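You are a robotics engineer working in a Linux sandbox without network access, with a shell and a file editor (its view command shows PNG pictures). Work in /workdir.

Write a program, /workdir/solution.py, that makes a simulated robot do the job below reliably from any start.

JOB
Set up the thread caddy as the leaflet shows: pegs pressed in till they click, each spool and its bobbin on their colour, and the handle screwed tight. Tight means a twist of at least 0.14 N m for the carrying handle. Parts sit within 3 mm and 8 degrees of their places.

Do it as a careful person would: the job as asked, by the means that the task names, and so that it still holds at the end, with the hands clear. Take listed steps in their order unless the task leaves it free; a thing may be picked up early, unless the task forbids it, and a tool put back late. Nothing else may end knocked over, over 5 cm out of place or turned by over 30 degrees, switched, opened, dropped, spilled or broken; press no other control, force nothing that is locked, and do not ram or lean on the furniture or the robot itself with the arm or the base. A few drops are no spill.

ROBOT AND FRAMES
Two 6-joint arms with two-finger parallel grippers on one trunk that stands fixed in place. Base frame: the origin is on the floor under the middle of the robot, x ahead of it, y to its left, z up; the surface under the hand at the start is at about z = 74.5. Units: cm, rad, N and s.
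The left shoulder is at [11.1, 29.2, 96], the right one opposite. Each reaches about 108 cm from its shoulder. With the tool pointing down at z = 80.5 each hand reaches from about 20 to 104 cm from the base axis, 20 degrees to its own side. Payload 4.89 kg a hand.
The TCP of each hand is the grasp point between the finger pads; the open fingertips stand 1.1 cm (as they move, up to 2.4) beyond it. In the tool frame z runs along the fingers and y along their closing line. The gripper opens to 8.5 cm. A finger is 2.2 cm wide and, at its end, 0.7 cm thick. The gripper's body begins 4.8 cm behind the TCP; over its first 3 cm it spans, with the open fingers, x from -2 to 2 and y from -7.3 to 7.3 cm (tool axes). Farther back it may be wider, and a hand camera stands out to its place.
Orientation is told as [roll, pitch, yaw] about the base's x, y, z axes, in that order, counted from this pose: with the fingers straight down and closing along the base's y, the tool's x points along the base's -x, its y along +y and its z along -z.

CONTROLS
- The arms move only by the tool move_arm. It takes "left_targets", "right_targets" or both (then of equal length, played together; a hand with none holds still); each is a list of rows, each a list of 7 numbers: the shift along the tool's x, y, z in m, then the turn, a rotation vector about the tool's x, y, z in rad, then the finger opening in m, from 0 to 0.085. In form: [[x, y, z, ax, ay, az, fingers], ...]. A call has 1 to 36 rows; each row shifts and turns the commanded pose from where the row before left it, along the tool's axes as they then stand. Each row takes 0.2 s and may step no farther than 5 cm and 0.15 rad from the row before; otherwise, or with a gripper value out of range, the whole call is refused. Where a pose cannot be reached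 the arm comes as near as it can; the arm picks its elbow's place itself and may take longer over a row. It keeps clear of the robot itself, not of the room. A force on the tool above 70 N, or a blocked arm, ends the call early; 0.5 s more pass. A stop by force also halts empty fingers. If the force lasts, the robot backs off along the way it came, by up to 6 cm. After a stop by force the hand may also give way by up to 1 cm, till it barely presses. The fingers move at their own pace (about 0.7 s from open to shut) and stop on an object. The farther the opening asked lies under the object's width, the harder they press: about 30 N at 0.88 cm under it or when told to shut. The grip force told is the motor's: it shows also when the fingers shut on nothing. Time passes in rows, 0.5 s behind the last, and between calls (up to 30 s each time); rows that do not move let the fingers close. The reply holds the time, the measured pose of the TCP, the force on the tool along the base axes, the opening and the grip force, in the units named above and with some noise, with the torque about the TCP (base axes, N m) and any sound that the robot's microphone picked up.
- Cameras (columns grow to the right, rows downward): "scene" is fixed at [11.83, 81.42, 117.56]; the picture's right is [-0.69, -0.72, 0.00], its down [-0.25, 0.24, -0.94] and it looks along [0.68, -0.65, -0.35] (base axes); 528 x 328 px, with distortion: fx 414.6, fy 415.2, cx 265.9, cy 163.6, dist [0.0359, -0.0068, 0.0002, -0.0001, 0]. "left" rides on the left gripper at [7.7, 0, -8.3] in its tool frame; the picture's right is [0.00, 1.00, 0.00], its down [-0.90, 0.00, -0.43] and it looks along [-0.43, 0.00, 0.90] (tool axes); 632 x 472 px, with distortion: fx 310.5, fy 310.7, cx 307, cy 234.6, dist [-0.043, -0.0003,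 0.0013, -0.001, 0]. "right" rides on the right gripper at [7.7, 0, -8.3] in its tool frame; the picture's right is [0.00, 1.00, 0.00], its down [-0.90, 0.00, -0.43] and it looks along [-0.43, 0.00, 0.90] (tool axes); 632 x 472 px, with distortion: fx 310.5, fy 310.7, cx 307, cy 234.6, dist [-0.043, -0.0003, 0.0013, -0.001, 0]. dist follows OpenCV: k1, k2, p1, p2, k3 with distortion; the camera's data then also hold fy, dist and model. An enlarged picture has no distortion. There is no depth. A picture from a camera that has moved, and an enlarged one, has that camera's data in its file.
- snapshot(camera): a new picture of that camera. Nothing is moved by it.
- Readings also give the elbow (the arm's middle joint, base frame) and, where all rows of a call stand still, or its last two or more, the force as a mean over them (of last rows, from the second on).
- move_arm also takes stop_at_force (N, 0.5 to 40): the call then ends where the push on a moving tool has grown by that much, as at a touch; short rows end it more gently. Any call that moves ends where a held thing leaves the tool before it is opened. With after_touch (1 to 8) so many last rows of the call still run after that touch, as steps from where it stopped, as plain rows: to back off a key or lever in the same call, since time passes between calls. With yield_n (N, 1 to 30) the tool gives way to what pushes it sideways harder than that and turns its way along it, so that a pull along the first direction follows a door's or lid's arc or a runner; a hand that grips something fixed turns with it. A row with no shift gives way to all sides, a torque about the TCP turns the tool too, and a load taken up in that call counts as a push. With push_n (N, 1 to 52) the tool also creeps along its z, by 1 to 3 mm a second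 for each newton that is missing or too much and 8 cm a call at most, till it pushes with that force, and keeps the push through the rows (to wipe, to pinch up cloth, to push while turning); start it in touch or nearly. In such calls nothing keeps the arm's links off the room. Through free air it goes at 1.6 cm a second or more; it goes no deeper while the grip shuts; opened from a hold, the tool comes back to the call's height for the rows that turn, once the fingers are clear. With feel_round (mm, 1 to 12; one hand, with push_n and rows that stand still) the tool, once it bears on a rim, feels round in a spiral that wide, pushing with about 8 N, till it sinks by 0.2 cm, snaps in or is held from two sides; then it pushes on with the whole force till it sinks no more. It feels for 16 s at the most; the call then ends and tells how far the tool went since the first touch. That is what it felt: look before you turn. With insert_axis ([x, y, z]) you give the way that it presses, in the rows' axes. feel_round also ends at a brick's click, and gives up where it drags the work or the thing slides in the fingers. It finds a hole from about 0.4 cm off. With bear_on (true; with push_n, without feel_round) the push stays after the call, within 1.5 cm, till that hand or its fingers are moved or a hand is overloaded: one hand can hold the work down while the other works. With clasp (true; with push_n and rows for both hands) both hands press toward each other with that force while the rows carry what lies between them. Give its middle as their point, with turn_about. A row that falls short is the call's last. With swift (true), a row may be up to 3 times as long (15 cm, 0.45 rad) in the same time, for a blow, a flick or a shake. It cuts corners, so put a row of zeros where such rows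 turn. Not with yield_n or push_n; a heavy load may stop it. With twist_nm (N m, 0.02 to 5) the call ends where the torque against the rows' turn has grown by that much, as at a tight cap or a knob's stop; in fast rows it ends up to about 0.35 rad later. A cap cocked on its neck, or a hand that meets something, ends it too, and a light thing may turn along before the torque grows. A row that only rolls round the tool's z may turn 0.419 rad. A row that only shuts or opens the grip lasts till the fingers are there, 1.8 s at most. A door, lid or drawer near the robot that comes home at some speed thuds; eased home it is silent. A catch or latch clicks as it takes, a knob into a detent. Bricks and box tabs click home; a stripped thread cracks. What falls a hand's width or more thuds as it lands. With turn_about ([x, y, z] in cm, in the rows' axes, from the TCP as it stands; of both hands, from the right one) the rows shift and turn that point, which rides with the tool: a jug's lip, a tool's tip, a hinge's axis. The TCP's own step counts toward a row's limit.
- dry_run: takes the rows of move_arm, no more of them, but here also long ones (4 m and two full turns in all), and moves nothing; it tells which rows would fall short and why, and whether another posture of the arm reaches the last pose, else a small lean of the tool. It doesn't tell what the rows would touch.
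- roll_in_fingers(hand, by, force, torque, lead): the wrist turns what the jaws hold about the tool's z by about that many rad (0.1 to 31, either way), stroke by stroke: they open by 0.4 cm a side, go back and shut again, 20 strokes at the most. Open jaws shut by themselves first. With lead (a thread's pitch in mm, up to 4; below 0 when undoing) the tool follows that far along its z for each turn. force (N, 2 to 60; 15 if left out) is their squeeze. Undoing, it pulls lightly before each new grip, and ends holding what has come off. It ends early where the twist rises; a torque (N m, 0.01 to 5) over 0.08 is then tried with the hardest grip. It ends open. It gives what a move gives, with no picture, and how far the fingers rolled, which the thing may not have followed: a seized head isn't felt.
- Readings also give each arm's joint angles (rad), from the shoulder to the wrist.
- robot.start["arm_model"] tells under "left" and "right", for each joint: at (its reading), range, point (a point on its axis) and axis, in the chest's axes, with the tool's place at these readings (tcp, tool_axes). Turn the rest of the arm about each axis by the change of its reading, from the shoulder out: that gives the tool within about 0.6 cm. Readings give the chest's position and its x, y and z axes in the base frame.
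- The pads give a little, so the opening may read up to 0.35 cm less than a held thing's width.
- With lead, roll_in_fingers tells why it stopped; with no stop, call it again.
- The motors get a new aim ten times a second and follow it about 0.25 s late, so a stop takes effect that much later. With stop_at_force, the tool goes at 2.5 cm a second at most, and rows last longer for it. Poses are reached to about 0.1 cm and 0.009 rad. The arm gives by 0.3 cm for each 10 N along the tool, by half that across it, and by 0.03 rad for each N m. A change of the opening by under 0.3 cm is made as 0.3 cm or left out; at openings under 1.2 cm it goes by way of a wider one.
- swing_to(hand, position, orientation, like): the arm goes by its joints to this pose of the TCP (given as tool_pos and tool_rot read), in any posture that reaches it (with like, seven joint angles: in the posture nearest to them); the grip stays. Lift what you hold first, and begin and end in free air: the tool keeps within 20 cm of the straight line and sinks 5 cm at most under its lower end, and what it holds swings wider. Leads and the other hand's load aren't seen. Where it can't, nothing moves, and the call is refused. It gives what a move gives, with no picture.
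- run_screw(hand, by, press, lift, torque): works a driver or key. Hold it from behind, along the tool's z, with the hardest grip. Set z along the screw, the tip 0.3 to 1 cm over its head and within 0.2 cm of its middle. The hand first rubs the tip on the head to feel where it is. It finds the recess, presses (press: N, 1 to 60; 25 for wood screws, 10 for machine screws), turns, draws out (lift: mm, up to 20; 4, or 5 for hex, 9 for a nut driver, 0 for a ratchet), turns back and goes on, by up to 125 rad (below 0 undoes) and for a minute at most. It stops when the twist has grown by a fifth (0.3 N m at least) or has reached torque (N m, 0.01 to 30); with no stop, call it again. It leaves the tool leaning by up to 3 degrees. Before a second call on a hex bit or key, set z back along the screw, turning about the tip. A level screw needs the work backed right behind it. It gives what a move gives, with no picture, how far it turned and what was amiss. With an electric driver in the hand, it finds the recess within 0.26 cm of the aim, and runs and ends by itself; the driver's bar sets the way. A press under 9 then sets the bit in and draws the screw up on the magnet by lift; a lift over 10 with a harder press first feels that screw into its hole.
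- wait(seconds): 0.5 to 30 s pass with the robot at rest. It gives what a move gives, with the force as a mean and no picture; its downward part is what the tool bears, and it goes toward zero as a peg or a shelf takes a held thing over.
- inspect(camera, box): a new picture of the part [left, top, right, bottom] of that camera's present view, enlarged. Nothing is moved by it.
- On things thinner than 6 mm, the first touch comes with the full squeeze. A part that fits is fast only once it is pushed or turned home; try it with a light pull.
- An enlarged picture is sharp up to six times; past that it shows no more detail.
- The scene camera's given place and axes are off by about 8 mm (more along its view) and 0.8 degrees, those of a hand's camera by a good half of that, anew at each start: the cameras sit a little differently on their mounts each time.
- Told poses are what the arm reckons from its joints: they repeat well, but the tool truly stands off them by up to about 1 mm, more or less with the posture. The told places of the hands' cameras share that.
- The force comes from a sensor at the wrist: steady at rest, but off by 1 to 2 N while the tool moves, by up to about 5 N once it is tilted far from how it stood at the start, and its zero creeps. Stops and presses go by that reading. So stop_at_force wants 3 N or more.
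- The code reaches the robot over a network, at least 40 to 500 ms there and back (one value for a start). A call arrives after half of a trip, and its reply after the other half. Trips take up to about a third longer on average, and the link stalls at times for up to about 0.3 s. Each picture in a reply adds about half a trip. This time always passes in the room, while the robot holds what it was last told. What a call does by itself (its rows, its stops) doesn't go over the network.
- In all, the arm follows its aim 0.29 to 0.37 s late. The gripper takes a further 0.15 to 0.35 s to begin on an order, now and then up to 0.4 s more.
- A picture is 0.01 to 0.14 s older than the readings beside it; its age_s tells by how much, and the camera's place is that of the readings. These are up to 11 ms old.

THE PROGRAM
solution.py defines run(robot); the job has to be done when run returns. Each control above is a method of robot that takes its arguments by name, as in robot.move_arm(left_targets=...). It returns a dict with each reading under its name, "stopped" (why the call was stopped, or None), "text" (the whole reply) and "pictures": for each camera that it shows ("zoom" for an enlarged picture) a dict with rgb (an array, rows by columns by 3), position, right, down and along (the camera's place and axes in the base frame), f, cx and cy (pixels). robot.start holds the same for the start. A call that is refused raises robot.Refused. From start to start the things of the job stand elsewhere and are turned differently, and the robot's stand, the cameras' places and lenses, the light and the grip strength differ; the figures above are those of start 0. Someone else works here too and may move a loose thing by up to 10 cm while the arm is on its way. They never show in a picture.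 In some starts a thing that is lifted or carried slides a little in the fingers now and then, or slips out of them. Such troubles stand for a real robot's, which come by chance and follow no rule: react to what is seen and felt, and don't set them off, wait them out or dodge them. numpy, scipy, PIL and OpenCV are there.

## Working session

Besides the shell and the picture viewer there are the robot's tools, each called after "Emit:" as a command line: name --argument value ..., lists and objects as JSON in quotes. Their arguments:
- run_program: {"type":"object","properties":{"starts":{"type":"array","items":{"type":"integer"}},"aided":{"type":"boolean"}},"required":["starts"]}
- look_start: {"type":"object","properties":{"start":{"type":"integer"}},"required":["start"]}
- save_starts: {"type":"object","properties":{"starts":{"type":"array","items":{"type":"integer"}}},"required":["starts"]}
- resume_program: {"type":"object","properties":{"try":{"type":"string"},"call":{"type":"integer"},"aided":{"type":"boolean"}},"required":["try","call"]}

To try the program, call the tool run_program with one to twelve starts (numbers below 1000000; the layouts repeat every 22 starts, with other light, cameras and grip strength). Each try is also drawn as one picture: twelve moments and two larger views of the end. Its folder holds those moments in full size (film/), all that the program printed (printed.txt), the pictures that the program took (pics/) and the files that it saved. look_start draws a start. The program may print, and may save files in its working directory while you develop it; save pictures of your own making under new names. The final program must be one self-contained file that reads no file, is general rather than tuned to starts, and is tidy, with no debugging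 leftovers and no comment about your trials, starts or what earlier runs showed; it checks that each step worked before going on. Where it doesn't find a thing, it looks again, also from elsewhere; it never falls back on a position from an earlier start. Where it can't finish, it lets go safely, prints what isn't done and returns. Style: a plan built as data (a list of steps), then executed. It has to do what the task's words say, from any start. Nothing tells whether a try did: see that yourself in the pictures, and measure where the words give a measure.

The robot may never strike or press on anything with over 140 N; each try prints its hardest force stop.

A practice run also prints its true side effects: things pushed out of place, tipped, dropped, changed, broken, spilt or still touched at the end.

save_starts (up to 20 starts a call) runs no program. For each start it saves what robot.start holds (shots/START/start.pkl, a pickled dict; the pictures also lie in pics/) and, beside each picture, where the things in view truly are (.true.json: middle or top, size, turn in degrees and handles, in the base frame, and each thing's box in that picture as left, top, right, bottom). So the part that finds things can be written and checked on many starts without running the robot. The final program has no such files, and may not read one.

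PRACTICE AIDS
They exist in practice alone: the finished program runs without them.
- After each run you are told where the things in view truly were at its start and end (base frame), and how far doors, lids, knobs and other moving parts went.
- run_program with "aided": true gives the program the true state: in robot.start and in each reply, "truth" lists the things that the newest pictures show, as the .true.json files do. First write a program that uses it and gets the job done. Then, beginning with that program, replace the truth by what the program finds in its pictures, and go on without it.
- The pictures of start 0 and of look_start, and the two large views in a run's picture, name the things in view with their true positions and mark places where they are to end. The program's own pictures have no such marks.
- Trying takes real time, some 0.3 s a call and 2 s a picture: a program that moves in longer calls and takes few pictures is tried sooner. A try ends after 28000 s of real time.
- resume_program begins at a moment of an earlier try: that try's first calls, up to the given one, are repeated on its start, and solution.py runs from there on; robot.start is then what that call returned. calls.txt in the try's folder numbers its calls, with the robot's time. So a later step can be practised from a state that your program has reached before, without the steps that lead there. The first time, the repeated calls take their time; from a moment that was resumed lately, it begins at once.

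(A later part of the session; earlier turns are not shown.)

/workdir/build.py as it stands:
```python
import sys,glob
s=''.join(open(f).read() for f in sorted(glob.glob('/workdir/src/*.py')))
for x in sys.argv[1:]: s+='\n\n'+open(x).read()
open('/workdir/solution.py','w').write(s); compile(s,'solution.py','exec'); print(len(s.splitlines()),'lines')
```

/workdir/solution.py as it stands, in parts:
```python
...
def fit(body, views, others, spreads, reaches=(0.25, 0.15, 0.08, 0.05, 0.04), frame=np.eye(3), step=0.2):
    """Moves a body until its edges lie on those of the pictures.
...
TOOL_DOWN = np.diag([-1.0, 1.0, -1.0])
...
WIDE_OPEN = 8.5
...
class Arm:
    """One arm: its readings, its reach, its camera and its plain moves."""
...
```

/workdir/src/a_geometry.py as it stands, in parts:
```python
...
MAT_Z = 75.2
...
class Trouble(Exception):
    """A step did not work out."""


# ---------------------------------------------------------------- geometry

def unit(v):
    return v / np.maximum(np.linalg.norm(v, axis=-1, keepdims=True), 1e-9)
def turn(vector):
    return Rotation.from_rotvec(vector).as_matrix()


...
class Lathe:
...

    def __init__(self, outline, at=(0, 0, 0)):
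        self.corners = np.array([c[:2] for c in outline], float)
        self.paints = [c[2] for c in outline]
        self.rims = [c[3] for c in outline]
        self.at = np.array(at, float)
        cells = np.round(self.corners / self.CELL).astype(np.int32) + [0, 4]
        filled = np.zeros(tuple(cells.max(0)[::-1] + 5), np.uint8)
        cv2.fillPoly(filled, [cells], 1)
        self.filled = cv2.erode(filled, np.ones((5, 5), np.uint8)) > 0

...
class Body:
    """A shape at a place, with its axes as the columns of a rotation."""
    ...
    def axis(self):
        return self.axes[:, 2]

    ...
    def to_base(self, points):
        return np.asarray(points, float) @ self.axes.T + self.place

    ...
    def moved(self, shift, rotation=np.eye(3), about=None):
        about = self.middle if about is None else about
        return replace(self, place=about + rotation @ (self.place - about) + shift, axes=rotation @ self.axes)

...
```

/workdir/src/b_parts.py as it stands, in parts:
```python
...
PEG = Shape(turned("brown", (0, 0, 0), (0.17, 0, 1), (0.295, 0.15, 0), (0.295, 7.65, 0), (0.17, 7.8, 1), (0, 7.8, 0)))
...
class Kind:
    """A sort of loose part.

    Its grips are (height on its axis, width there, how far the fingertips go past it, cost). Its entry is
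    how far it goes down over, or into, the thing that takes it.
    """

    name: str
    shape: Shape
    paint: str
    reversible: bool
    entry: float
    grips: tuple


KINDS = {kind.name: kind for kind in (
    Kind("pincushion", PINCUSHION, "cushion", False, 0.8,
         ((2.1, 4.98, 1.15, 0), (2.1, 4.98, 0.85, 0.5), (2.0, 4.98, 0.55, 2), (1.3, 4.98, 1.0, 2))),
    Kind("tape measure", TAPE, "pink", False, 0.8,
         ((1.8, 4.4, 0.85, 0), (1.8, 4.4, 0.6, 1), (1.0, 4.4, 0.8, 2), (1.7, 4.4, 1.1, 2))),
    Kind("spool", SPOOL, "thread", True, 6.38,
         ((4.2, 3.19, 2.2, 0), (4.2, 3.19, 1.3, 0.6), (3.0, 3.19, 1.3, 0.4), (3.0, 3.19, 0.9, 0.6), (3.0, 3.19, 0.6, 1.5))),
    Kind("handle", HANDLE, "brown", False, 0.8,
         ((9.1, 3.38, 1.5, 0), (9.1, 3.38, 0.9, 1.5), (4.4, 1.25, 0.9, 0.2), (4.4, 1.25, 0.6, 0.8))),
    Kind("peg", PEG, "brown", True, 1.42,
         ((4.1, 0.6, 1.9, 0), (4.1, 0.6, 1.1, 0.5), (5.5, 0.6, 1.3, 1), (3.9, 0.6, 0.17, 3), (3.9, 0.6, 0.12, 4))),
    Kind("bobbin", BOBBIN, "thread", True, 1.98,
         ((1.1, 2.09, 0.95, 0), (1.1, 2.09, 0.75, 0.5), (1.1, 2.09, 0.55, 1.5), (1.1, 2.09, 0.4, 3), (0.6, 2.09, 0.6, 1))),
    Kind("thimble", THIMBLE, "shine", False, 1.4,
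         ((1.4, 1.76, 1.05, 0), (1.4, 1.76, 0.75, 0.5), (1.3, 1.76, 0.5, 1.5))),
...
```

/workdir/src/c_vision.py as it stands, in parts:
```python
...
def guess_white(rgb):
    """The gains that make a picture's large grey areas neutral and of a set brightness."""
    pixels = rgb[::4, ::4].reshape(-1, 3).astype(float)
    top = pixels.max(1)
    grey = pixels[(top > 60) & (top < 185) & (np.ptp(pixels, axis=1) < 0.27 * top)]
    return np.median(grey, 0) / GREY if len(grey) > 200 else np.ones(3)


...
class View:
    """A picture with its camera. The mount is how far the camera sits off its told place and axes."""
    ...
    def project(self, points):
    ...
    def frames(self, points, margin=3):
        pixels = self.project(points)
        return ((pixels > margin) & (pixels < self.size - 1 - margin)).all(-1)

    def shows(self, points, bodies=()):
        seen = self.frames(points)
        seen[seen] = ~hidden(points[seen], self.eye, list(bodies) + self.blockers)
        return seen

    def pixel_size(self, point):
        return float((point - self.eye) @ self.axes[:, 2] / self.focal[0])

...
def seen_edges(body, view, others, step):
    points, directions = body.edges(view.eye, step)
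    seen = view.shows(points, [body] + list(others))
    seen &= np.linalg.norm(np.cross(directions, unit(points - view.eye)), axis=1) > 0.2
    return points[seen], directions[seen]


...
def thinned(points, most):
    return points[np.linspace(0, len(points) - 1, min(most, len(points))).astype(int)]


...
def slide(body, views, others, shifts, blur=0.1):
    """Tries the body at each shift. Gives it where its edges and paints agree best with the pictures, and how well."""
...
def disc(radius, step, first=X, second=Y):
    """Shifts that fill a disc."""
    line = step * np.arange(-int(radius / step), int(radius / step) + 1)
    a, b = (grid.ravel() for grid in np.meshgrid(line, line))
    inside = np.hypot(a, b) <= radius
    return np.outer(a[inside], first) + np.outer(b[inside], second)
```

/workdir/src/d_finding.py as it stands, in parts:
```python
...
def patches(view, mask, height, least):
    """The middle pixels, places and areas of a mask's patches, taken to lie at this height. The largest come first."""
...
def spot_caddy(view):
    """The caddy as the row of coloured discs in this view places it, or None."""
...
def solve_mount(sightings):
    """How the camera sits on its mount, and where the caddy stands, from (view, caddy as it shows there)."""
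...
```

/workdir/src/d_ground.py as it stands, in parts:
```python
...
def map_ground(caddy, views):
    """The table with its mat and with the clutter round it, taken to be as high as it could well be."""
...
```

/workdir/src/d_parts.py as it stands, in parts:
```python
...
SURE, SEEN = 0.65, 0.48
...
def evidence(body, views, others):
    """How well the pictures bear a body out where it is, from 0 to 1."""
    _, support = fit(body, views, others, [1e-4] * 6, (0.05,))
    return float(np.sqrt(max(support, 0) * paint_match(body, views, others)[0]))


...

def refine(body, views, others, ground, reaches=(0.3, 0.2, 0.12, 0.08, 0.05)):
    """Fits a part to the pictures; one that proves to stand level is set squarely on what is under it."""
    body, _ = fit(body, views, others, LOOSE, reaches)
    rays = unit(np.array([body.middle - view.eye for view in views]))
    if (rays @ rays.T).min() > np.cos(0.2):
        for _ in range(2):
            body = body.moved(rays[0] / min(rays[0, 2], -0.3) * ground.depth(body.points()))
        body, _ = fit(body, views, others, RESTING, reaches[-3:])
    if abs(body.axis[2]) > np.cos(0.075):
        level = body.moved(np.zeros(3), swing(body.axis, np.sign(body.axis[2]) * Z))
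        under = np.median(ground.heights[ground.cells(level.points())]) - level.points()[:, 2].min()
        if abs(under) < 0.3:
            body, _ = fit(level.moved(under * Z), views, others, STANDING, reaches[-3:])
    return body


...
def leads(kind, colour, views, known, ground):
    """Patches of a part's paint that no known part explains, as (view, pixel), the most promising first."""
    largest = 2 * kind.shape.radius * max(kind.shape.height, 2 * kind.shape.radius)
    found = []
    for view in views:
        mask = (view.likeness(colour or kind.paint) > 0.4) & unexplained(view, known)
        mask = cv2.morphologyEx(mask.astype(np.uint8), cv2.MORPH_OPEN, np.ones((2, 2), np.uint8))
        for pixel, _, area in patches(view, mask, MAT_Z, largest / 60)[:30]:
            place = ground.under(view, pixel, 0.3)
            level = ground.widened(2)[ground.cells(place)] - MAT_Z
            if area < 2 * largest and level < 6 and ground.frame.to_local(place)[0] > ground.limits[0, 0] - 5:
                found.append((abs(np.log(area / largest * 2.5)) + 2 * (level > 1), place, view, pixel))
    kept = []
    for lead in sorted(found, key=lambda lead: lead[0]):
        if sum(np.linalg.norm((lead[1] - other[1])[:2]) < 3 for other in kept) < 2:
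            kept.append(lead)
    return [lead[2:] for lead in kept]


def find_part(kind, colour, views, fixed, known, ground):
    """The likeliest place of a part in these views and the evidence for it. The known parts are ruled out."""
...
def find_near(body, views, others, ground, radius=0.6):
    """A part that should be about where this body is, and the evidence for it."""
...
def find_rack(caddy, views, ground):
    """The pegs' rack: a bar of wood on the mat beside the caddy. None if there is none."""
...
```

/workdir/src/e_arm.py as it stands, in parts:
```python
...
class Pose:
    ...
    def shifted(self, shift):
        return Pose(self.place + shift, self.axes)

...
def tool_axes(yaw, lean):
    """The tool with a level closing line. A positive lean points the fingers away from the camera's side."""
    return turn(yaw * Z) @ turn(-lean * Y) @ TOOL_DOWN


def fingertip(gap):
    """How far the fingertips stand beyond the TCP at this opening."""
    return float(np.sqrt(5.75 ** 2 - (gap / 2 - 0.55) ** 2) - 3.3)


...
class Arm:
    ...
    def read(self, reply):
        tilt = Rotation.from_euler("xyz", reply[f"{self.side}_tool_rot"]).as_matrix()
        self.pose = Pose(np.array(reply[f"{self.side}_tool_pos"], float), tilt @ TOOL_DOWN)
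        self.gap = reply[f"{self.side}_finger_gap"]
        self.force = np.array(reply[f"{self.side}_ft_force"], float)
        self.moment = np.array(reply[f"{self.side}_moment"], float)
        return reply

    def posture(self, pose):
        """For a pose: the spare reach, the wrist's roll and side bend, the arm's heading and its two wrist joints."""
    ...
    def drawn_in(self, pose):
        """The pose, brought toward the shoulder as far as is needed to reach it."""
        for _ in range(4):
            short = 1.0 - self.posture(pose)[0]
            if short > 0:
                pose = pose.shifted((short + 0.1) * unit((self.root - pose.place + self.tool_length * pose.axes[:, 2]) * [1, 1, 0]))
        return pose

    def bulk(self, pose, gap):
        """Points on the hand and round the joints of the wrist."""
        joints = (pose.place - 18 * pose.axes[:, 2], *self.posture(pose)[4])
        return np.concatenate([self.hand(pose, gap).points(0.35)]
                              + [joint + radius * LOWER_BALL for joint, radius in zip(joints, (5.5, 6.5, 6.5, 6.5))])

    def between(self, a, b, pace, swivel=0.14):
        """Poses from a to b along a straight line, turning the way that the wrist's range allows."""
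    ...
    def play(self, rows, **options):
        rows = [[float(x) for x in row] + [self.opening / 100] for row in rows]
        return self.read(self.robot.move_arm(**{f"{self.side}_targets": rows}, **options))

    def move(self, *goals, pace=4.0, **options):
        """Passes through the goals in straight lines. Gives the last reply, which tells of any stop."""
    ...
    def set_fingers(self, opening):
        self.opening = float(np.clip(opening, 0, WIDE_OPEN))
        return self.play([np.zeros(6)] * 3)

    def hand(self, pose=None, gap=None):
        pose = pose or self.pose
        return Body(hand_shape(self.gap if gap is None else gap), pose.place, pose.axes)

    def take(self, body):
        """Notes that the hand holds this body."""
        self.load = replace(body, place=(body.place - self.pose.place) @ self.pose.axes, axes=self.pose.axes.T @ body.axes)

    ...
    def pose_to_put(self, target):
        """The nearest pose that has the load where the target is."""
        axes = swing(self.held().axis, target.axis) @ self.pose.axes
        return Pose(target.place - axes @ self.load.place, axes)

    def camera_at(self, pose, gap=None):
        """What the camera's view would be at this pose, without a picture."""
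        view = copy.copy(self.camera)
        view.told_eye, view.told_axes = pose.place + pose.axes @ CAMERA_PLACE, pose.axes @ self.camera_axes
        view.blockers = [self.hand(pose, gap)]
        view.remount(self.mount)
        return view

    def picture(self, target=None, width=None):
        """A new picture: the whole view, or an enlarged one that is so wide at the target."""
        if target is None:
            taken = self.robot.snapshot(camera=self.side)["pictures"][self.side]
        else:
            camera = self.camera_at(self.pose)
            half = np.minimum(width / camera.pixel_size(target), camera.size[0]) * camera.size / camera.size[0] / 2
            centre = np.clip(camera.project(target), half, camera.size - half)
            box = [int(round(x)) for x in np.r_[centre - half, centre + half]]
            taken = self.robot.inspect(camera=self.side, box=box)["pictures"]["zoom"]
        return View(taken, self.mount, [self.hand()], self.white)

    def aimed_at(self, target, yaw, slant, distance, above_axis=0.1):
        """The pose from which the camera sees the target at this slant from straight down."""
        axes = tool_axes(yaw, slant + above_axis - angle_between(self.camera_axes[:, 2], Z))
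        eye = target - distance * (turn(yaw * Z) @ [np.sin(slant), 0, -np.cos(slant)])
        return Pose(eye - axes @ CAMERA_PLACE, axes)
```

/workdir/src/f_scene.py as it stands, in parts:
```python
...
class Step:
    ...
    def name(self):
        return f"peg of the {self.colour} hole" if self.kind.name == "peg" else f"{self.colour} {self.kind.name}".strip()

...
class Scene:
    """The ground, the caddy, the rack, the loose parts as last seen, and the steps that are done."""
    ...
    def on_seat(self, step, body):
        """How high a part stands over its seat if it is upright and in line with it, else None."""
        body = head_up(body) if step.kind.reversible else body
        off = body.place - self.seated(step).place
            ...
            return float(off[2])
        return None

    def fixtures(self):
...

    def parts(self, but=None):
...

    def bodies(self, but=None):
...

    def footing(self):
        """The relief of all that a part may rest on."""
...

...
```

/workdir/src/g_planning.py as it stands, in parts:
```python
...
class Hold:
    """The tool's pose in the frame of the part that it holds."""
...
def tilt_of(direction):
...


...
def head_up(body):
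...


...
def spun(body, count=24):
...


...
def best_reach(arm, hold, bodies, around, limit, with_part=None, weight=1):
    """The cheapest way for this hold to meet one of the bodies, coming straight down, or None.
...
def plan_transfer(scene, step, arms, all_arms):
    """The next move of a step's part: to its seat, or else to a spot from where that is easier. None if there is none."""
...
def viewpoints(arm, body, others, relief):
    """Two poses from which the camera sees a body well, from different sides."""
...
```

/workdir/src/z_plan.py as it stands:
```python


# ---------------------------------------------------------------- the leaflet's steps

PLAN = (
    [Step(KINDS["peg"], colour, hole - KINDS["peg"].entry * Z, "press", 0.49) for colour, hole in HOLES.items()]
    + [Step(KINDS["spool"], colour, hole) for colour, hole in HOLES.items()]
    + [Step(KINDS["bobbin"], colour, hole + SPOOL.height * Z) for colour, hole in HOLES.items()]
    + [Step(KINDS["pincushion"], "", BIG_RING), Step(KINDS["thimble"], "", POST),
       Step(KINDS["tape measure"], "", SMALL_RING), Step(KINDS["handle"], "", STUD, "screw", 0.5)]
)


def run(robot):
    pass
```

View /workdir/v/s.png

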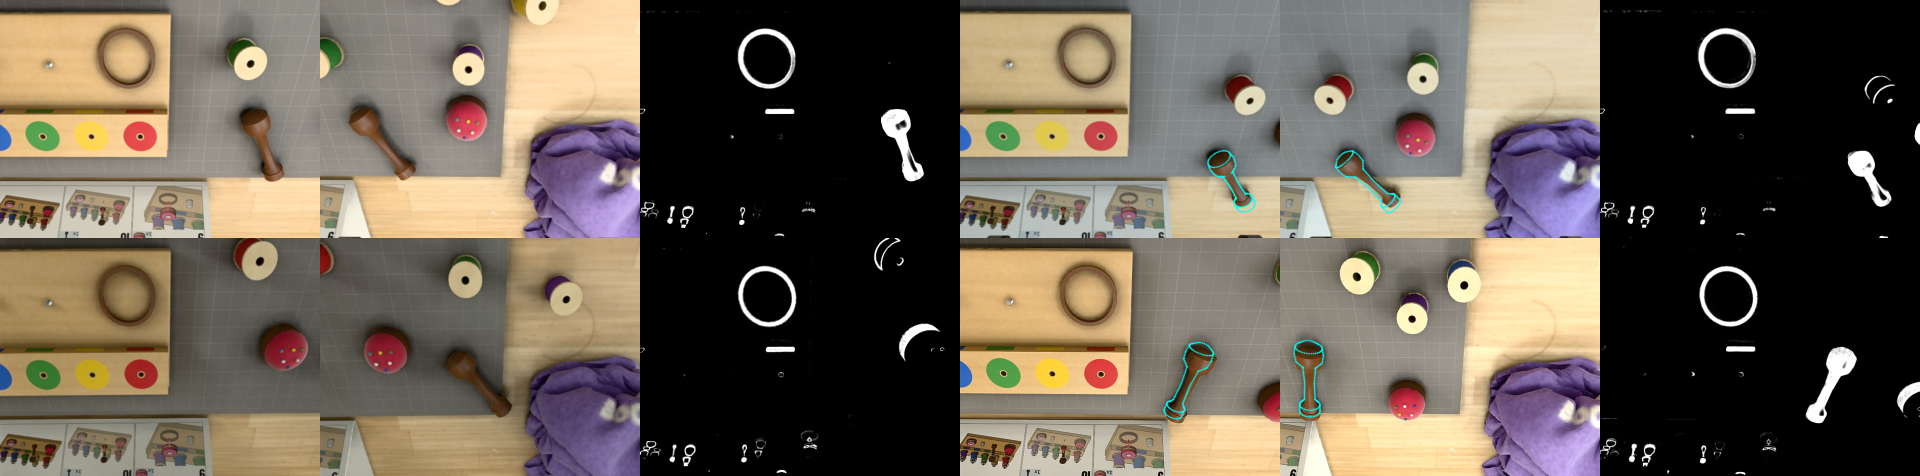

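```bash
cd /workdir && python - <<'E'
p='src/b_parts.py'; s=open(p).read()
for a,b in (('PINCUSHION, "cushion"',22),('TAPE, "pink"',20),('SPOOL, "thread"',8),('HANDLE, "brown"',26),('PEG, "brown"',4),('BOBBIN, "thread"',1.3),('THIMBLE, "shine"',2.2)):
    assert a in s; s=s.replace(a+', ',f'{a}, {b}, ')
s=s.replace("    paint: str\n","    paint: str\n    patch: float\n")
s=s.replace('''    Its grips are (height on its axis, width there, how far the fingertips go past it, cost). Its entry is
    how far it goes down over, or into, the thing that takes it.''','''    It is spotted by a patch of its paint, of about the area given. Its entry is how far it goes down over, or
    into, the thing that takes it. Its grips are (height on its axis, width there, how far the fingertips go
    past that point, cost).''')
open(p,'w').write(s)
p='src/d_parts.py'; s=open(p).read()
s=s.replace('''    largest = 2 * kind.shape.radius * max(kind.shape.height, 2 * kind.shape.radius)
    found = []''','''    found = []''')
s=s.replace("patches(view, mask, MAT_Z, largest / 60)","patches(view, mask, MAT_Z, kind.patch / 20)")
s=s.replace("if area < 2 * largest and","if area < 5 * kind.patch and")
s=s.replace("found.append((abs(np.log(area / largest * 2.5)) + 2 * (level > 1), place, view, pixel))","""cut_off = not view.frames(place, kind.shape.size / 3 / view.pixel_size(place))
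                found.append((abs(np.log(area / kind.patch)) + 2 * (level > 1) + cut_off, place, view, pixel))""")
s=s.replace('''def refine(body, views, others, ground, reaches=(0.3, 0.2, 0.12, 0.08, 0.05)):
    """Fits a part to the pictures; one that proves to stand level is set squarely on what is under it."""
''','''def narrowing(widest):
    """The reaches of a fit that starts this wide."""
    return tuple(np.geomspace(widest, 0.05, int(np.log(widest / 0.05) / 0.4) + 1))


def refine(body, views, others, ground):
    """Fits a part to the pictures; one that proves to stand level is set squarely on what is under it."""
    reaches = narrowing(min(0.075 * body.shape.size, 2 * body.shape.radius))
''')
open(p,'w').write(s)
E
cat > src/h_worker.py <<'E'


# ---------------------------------------------------------------- doing the work

class Worker:
    """Carries out the steps with whichever arm suits, while the other one waits at its park."""

    def __init__(self, robot, steps):
        self.robot, self.steps = robot, steps
        self.arms = [Arm(robot, side) for side in ("left", "right")]
        self.arm, self.scene = self.arms[0], None

    # Getting about

    def use(self, arm):
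        if arm is not self.arm:
            self.park()
            self.arm = arm

    def park(self):
        self.travel(self.arm.park)

    def go(self, *goals, **options):
        """A move that has to end at its goal."""
        reply = self.arm.move(*goals, **options)
        if reply["stopped"] or np.linalg.norm(self.arm.pose.place - goals[-1].place) > 0.8:
            raise Trouble(f"a move fell short ({reply['stopped']})")

    def travel(self, goal, carried=None):
        """Goes up, over and down to the goal, no higher than it takes to keep hand and load clear."""
        arm, start = self.arm, self.arm.pose
        relief = self.scene.relief(but=carried) if self.scene and self.scene.ground else None
        gap = arm.gap if arm.load else max(arm.gap, arm.opening)

        def clear(pose):
            points = [arm.bulk(pose, gap)] + ([arm.held(pose).points(0.5)] if arm.load else [])
            return relief.depth(np.concatenate(points), 1.2) < -1.0 if relief else pose.place[2] > 99

        for level in np.arange(min(start.place[2], goal.place[2]), 116, 2.0):
            ends = [pose.shifted(max(level - pose.place[2], 0) * Z) for pose in (start, goal)]
            way = [arm.drawn_in(pose) for pose in ends[:1] + arm.between(*ends, 3.8, 0.13)]
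            if all(clear(pose) for pose in way[::-1]):
                return self.go(*way, goal)
        raise Trouble("no clear way for the arm")

    def lower(self, goal, force=5, pace=0.5):
        """Goes to the goal gently. Tells whether it got there without touching anything."""
        reply = self.arm.move(goal, pace=pace, stop_at_force=force)
        return not reply["stopped"]

    def rise(self, height=RISE):
        self.go(self.arm.drawn_in(self.arm.pose.shifted(height * Z)), pace=2)

    # Seeing

    def find_caddy(self):
        """A first, rough place of the caddy, from the start's pictures or from above the table."""
        seen = None
        for arm in self.arms:
            picture = self.robot.start["pictures"][arm.side]
            seen = seen or spot_caddy(View(picture, blockers=[arm.hand()], white=guess_white(picture["rgb"])))
        for self.arm in self.arms:
            self.park()
        for (x, y), arm in zip(((62, 0), (62, 15), (62, -15), (52, 0), (70, -8), (70, 8), (52, -25), (52, 25)),
                               itertools.cycle(self.arms[::-1])):
            if seen:
                break
            self.use(arm)
            self.travel(Pose(np.array([x, y, 108.0]), TOOL_DOWN))
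            view = arm.picture()
            view.white = guess_white(view.rgb)
            seen = spot_caddy(view)
        if not seen:
            raise Trouble("the caddy is not to be seen")
        self.scene = Scene(self.steps, seen)

    def calibrate(self, arm):
        """Learns how an arm's camera sits and what its white is, from views of the caddy."""
        self.use(arm)
        for distance in (15, 17, 20):
            caddy = self.scene.caddy
            target = caddy.to_base([-4, 3 * arm.sign, 3])
            heading = arm.posture(Pose(target, TOOL_DOWN))[3]
            for lean in np.arange(0.05, 0.9, 0.05):
                axes = tool_axes(heading, lean)
                middle = Pose(target - distance * axes[:, 2], axes)
                if arm.reaches(middle, 3):
                    break
            poses = [Pose(middle.place, axes @ turn(roll * Z)) for roll in (1.3, 0, -1.3)]
            poses.append(Pose(middle.place + caddy.axes @ [-5, 9 * arm.sign, 5], tool_axes(caddy.yaw, lean)))
            self.travel(Pose(np.r_[(middle.place - 6 * caddy.axes[:, 0])[:2], 101], poses[0].axes))
            arm.mount, views = np.zeros(6), []
            for pose in poses:
                self.go(pose)
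                views.append(arm.picture())
            arm.white = np.median([guess_white(view.rgb) for view in views], 0)
            for view in views:
                view.white = arm.white
            sightings = [(view, seen) for view, seen in zip(views, map(spot_caddy, views)) if seen]
            if len(sightings) >= 3:
                arm.mount, self.scene.caddy, error = solve_mount(sightings)
                if error < 0.08:
                    return
        raise Trouble(f"the {arm.side} camera can't be set by the caddy")

    def scan(self, swivel=0.0):
        """Pictures of the whole table, each place from two sides, by both arms in turn."""
        frame, views = self.scene.ground.frame if self.scene.ground else self.scene.caddy, []
        for arm in sorted(self.arms, key=lambda arm: arm is not self.arm):
            self.use(arm)
            arm.opening = WIDE_OPEN
            for x, y, aside in ((0, 14, 36), (-18, 14, 36), (-18, 40, 14), (0, 40, 14)):
                target = frame.to_base([x, y * arm.sign, 0])
                poses = [arm.aimed_at(target, frame.yaw + swivel * arm.sign, slant, 40, 0.21) for slant in np.arange(0.45, 1, 0.05)]
                pose = next((pose for pose in poses if arm.reaches(pose)), None)
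                if pose:
                    self.travel(pose)
                    views += [arm.picture(target, 40), arm.picture(frame.to_base([x, aside * arm.sign, 0]), 40)]
        return views

    def survey(self, needed):
        """Looks over the table, from other sides too while a needed part doesn't show."""
        scene, views = self.scene, []
        for swivel in (0.0, -0.9, 0.7):
            views += self.scan(swivel)
            scene.ground = scene.ground or map_ground(scene.caddy, views)
            scene.rack = find_rack(scene.caddy, views, scene.ground)
            missing = [step for step in scene.read(views) if step in needed]
            if not missing:
                break

    def look(self, step):
        """Fixes a part's place from two near views, and checks its neighbours in them."""
        scene, arm = self.scene, self.arm
        body, others, views = scene.loose[step], scene.bodies(but=step), []
        for pose, width in zip(viewpoints(arm, body, others, scene.relief()), (28, 16)):
            self.travel(pose)
            views.append(arm.picture(body.middle, width))
        body, sureness = find_near(body, views, others, scene.footing())
        if sureness < SURE:
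            anew = find_part(step.kind, step.thread, views, scene.fixtures(), scene.parts(but=step), scene.footing())
            body, sureness = max((body, sureness), anew, key=lambda found: found[1])
        if sureness < SEEN:
            raise Lost(f"the {step.name} is not where it was")
        moved, scene.loose[step] = np.linalg.norm(body.middle - scene.loose[step].middle), body
        for other, seen in scene.loose.items():
            around = scene.bodies(but=other)
            seeing = [view for view in views if view.shows(thinned(seen.points(0.5), 40), around).mean() > 0.8]
            if other is not step and seeing and find_near(seen, seeing, around, scene.footing())[1] < 0.35:
                raise Lost(f"the {other.name} is not where it was")
        return views if moved < 2 else self.look(step)

    def refit_caddy(self, view, others):
        caddy, support = fit(self.scene.caddy, [view], others, (0.15, 0.15, 0.001, 1e-4, 1e-4, 0.002), narrowing(0.3), step=0.25)
        if support < 0.35:
            raise Lost("the caddy is not where it was")
        self.scene.caddy = caddy

    def refit_load(self, view, others, height_known=False):
        """Checks in a picture how the hand holds its load, which may have slid."""
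        arm = self.arm
        held, frame = arm.held(), arm.pose.axes
        steady = fit(held, [view], others, (0.1, 0.1, 0.005, 0.01, 0.02, 0.001), narrowing(0.2), frame)
        depth = 0.005 if height_known else 0.5
        shifts = disc(1.6, 0.08, frame[:, 0], Z) if not height_known else np.outer(np.arange(-1, 1, 0.05), frame[:, 0])
        slid = fit(slide(held, [view], others, shifts, 0.06)[0], [view], others, (0.3, 0.1, depth, 0.03, 0.2, 0.001), narrowing(0.4), frame)
        body, support = slid if slid[1] > steady[1] + 0.08 else steady
        if support < 0.35:
            raise Lost("the part is not in the fingers as it should be")
        arm.take(body)

    # Handling

    def fetch(self, step):
        """Plans a part's next move on fresh pictures, and picks it up for that."""
        scene = self.scene
        transfer = plan_transfer(scene, step, sorted(self.arms, key=lambda arm: arm is not self.arm), self.arms)
        for arm in sorted(self.arms, key=lambda arm: arm is not (transfer.arm if transfer else self.arm)):
            self.use(arm)
            views = self.look(step)
            transfer = plan_transfer(scene, step, [arm], self.arms)
            if transfer:
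                break
        else:
            raise Trouble(f"no way to take the {step.name}")
        body, hold = transfer.pick.body, transfer.hold
        arm.opening = transfer.pick.opening
        self.travel(hold.on(body).shifted(RISE * Z))
        view, others = arm.picture(body.middle, 14), scene.bodies(but=step)
        if find_near(body, [view], others, scene.footing(), 0.1)[1] < 0.4:
            raise Lost(f"the {step.name} has been moved")
        if not self.lower(hold.on(body)) and arm.pose.place[2] > hold.on(body).place[2] + 0.15:
            self.rise()
            raise Lost(f"the fingers met something on their way to the {step.name}")
        arm.set_fingers(hold.width - 0.9)
        if not -0.45 < arm.gap - hold.width < 0.35:
            arm.set_fingers(transfer.pick.opening)
            self.rise()
            raise Lost(f"the fingers did not get the {step.name}")
        arm.take(body.moved(-((body.middle - arm.pose.place) @ arm.pose.axes[:, 1]) * arm.pose.axes[:, 1]))
        self.rise()
        return transfer

    def let_go(self, step, opening):
        self.scene.loose[step], self.arm.load = self.arm.held(), None
        self.arm.set_fingers(opening)
        self.rise()

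    def set_down(self, step, transfer):
        """Puts the load on a free spot."""
        arm, target = self.arm, transfer.put.body
        self.travel(transfer.hold.on(target).shifted(2.5 * Z), step)
        self.refit_load(arm.picture(arm.held().middle, 16), self.scene.bodies(but=step))
        goal = arm.pose_to_put(target)
        self.go(goal.shifted(Z), pace=1)
        self.lower(goal.shifted(-0.6 * Z), 3.5, 0.15)
        self.let_go(step, transfer.put.opening)

    def seat(self, step, transfer):
        """Lines the load up with its seat in pictures and lowers it home; after a miss it looks and tries again."""
        arm, scene = self.arm, self.scene
        entry = step.kind.entry - step.proud
        self.travel(transfer.hold.on(transfer.put.body).shifted((entry + 1.5) * Z), step)
        for attempt, (forward, aside) in enumerate(((0, 0), (0, 0), (0.1, 0), (-0.1, 0), (0, 0.1), (0, -0.1))):
            others = scene.parts(but=step)
            view = arm.picture(arm.held().to_base([0, 0, step.kind.shape.height / 4]), 17)
            self.refit_load(view, others + scene.fixtures(), attempt > 0)
            self.refit_caddy(view, others + [arm.held()])
            target = scene.seated(step, step.proud).moved(turn(arm.pose.yaw * Z) @ [forward, aside, 0])
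            goal = arm.pose_to_put(target)
            self.go(goal.shifted((entry + 0.5) * Z), pace=0.6)
            free = arm.force
            self.lower(goal.shifted(-0.5 * Z), 4, 0.25)
            if arm.pose.place[2] - goal.place[2] < entry - min(0.5, 0.6 * entry):
                for _ in range(3):
                    if arm.pose.place[2] - goal.place[2] > 0.2:
                        give = 0.02 * (arm.force - free) * [1, 1, 0]
                        self.lower(Pose(np.r_[(arm.pose.place + give)[:2], goal.place[2] - 0.4], goal.axes), 8, 0.3)
                return
            arm.take(arm.held().moved((target.place[2] + entry - arm.held().place[2]) * Z))
            self.rise(1.0)
        raise Trouble(f"the {step.name} does not go onto its seat")

    def press(self, step):
        """Presses a peg home with the shut fingertips."""
        arm, scene = self.arm, self.scene
        peg = head_up(scene.loose[step])
        top, around = scene.seated(step).to_base([0, 0, PEG.height]), scene.relief(but=step)
        pushes = [Hold(-fingertip(0) * tool_axes(0, lean)[:, 2], tool_axes(0, lean), lean, 0, 0) for lean in 0.08 * np.arange(7)]
        for arm, hold in itertools.product(sorted(self.arms, key=lambda arm: arm is not self.arm), pushes):
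            reach = best_reach(arm, hold, spun(Body(PEG, top, scene.caddy.axes)), around, COSTLIEST)
            if reach:
                break
        else:
            raise Trouble(f"the {step.name} is out of reach")
        self.use(arm)
        goal = hold.on(reach.body)
        arm.opening = 0
        self.travel(goal.shifted((peg.place[2] - scene.seated(step).place[2] + 2) * Z))
        arm.set_fingers(0)
        self.lower(goal.shifted(-0.3 * Z), 5, 0.25)
        clicked = False
        for force in (20, 32, 45):
            if not clicked:
                clicked = "snap" in arm.play([np.zeros(6)] * 6, push_n=force)["text"]
        proud = arm.pose.place[2] - goal.place[2]
        self.rise(3)
        if not clicked and proud > 0.15:
            raise Trouble(f"the {step.name} does not click in")

    def screw(self, step):
        """Turns the handle that the fingers hold down its stud until it is tight."""
        arm = self.arm
        for _ in range(8):
            reply = arm.read(self.robot.roll_in_fingers(hand=arm.side, by=6.3, force=15, torque=0.18, lead=1.0))
            if reply["stopped"]:
                return

    def confirm(self, step):
        """Checks by eye that a part has stayed on its seat, and notes the step as done."""
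        scene, others = self.scene, self.scene.bodies(but=step)
        seated = scene.seated(step)
        view = self.arm.picture(seated.middle, 16)
        body, _ = fit(seated, [view], others, (0.1, 0.1, 0.1, 0.02, 0.02, 0.001), narrowing(0.2))
        if evidence(body, [view], others) < SEEN:
            self.look(step)
            body = scene.loose[step]
        height = scene.on_seat(step, body)
        if height is None or height > 0.25:
            raise Trouble(f"the {step.name} does not sit right")
        del scene.loose[step]
        scene.done.append(step)

    def do(self, step):
        for _ in range(4):
            transfer = self.fetch(step)
            if transfer.to_seat:
                break
            self.set_down(step, transfer)
        self.seat(step, transfer)
        if step.finish == "screw":
            self.screw(step)
        self.let_go(step, transfer.put.opening)
        if step.finish == "press":
            self.press(step)
        self.confirm(step)

    def prepare(self):
        self.find_caddy()
        for arm in self.arms[::-1]:
            self.calibrate(arm)
        self.survey(self.steps)
E
python - <<'E'
p='/workdir/src/a_geometry.py'; s=open(p).read()
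s=s.replace('''    """A step did not work out."""
''','''    """A step did not work out."""


class Lost(Trouble):
    """Things are not where they were thought to be."""
''')
open(p,'w').write(s)
p='/workdir/src/z_plan.py'; s=open(p).read()
s=s.replace('''    pass
''','''    worker = Worker(robot, PLAN)
    worker.prepare()
    for step in PLAN:
        worker.do(step)
    worker.park()
''')
open(p,'w').write(s)
E
cat > x_log.py <<'E'
# dev-only instrumentation
import pickle, time, traceback
np.set_printoptions(precision=2, suppress=True, linewidth=170)
_L = dict(n=0, truth={}, w=None, step=None, t0=time.time(), views=[], fits=[], clock=0)
_log = open('log.txt', 'w')
def L(*a): print(f"{_L['clock']:.0f}s", *a, file=_log, flush=True)
def _dump(v): 
    d = {k: x for k, x in v.__dict__.items() if k not in ('_maps', 'blockers')}; d['rgb'] = cv2.imencode('.png', v.rgb)[1]; return d
class _R:
    def __init__(s, r): s.r = r; s.start = r.start; s.Refused = r.Refused
    def __getattr__(s, name):
        f = getattr(s.r, name)
        def g(**k):
            rep = f(**k); _L['n'] += 1; _L['clock'] = rep.get('clock', _L['clock'])
            for t in rep.get('truth') or []: _L['truth'][t['name']] = t
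            if name not in ('inspect', 'snapshot'):
                extra = [l for l in rep['text'].splitlines() if not l.startswith(('left', 'right', 'chest', 'clock', 'stopped'))]
                opts = {a: b for a, b in k.items() if 'targets' not in a}
                if opts or rep['stopped'] or extra:
                    sd = _L['w'].arm.side
                    L('   call', _L['n'], name[:4], opts, 'z', rep[sd + '_tool_pos'][2], 'F', np.array(rep[sd + '_ft_force']).round(1), 'Mz', rep[sd + '_moment'][2], 'gap', rep[sd + '_finger_gap'], (rep['stopped'] or '')[:70], ' / '.join(extra)[:200])
            return rep
        return g
def _err(step, body):
    c = [t for n, t in _L['truth'].items() if step.kind.name.split()[0] in n and step.thread in n]
    if not c: return ''
    m = body.to_base([0, 0, body.shape.height / 2]); t = min(c, key=lambda t: np.linalg.norm(m - t['centre']))
    return f"err{m - t['centre']} tilt {np.degrees(tilt_of(head_up(body).axis)):.1f}/{t.get('tilt')}"
def _wrap(cls, name, before=None, after=None):
    f = getattr(cls, name)
    def g(s, *a, **k):
        b = before(s, *a, **k) if before else None
        try: r = f(s, *a, **k)
        except Trouble as e:
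            if not hasattr(e, 'told'): e.told = 1; L('TROUBLE in', name, e); print(f"{_L['clock']:.0f}s TROUBLE", _L['step'] and _L['step'].name, name, e)
            raise
        if after: after(s, r, b, *a, **k)
        return r
    setattr(cls, name, g)
def _pic(s, v, b, *a, **k):
    v.tag = _L['n']; v.hand = (s.pose.place, s.pose.axes, s.gap); _L['views'].append(v)
_wrap(Arm, 'picture', None, _pic)
def _shot(name, view, bodies):
    im = view.rgb.copy()
    for b in bodies:
        P, _ = seen_edges(b, view, [o for o in bodies if o is not b], .15)
        for u in view.project(P): cv2.circle(im, (int(round(u[0] * 8)), int(round(u[1] * 8))), 6, (0, 255, 255), -1, cv2.LINE_AA, 3)
    cv2.imwrite(f"{view.tag:04d}_{name}.jpg", im[..., ::-1])
def _b(b): return None if b is None else ([k for k, x in globals().items() if x is b.shape][0], b.place, b.axes, b.colour)
def _case(name, views, body, others, **more):
    pickle.dump(dict(views=[_dump(v) for v in views], body=_b(body), others=[_b(o) for o in others], truth=dict(_L['truth']), **more), open(f"{views[-1].tag:04d}_{name}.pkl", 'wb'))
def _do(s, step, *a): _L['step'] = step; L('==', step.name, f"real {time.time() - _L['t0']:.0f}")
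_wrap(Worker, 'do', _do)
_wrap(Worker, 'calibrate', None, lambda s, r, b, arm: L('mount', arm.side, arm.mount.round(3), s.scene.caddy.place))
def _surv(s, r, b, *a):
    L('survey', ' | '.join(f"{st.kind.name[:3]}{st.colour[:1]} {_err(st, s.scene.loose[st]) if st in s.scene.loose else 'MISSING'}" for st in s.steps if st not in s.scene.done))
    vs = _L['views'][b:]; _case('survey', vs, s.scene.caddy, [x for x in s.scene.bodies()[1:]], heights=s.scene.ground.heights.astype(np.float16), limits=s.scene.ground.limits, frame=_b(s.scene.ground.frame), loose={PLAN.index(k): _b(x) for k, x in s.scene.loose.items()}, done=[PLAN.index(k) for k in s.scene.done], start={k: x for k, x in s.robot.start.items()})
_wrap(Worker, 'survey', lambda s, *a: len(_L['views']), _surv)
def _look(s, r, b, step, *a):
    body = s.scene.loose[step]; L(' look', s.arm.side[0], 'moved', body.middle - b.middle, _err(step, body), f"e {evidence(body, r, s.scene.bodies(but=step)):.2f}")
    for v in r: _shot('look', v, [body])
_wrap(Worker, 'look', lambda s, step, *a: s.scene.loose[step], _look)
def _fetch(s, t, b, step, *a):
    p = t.hold.on(t.pick.body); q = t.hold.on(t.put.body)
    L(' fetched', f"{t.arm.side[0]}{'' if t.to_seat else '>up' if t.put.body.axis[2] > .9 else '>lie'}[{t.cost:.1f} h{t.hold.cost:.1f} p{t.pick.cost:.1f}/{tilt_of(-p.axes[:, 2]):.1f} q{t.put.cost:.1f}/{tilt_of(-q.axes[:, 2]):.1f}] lean {t.hold.lean:.2f} gap {s.arm.gap}")
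_wrap(Worker, 'fetch', None, _fetch)
def _load0(s, view, others, *a): _case('load', [view], s.arm.held(), others, args=a); return s.arm.held()
def _load(s, r, b, view, others, *a):
    h = s.arm.held(); L(' load', 'shift(tool)', (h.middle - b.middle) @ s.arm.pose.axes, 'turn', (np.cross(b.axis, h.axis) @ s.arm.pose.axes).round(3).tolist(), f"sup {fit(h, [view], others, [1e-4] * 6, (.05,))[1]:.2f}", _err(_L['step'], h))
    _shot('load', view, [h])
_wrap(Worker, 'refit_load', _load0, _load)
def _cad(s, r, b, view, others):
    c = s.scene.caddy; L(' caddy', c.to_base(_L['step'].seat) - b.to_base(_L['step'].seat), f"sup {fit(c, [view], others, [1e-4] * 6, (.05,), step=.25)[1]:.2f}"); _shot('load', view, [c, s.arm.held()] if s.arm.load else [c])
_wrap(Worker, 'refit_caddy', lambda s, *a: s.scene.caddy, _cad)
_wrap(Worker, 'seat', None, lambda s, r, b, step, t: L(' seated, off', s.arm.held().place - s.scene.seated(step).place))
def _conf(s, r, b, step):
    v = _L['views'][-1]; L(' done', _err(step, s.scene.seated(step)), f"e {evidence(s.scene.seated(step), [v], s.scene.bodies(but=step)):.2f}"); _shot('done', v, [s.scene.seated(step)])
_wrap(Worker, 'confirm', None, _conf)
for _n in ('travel', 'go', 'press', 'screw', 'set_down'): _wrap(Worker, _n)
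_wrap(Worker, '__init__', lambda s, *a: _L.__setitem__('w', s))
_run = run
def run(robot):
    try: _run(_R(robot))
    except Exception:
        print(traceback.format_exc()[-900:]); L(traceback.format_exc())
    w = _L['w']; print('done', len(w.scene.done) if w.scene else None, f"clock {_L['clock']:.0f} real {time.time() - _L['t0']:.0f} cpu {time.process_time():.0f} calls {_L['n']}")
E
python build.py x_log.py
```

```text
1744 lines
```

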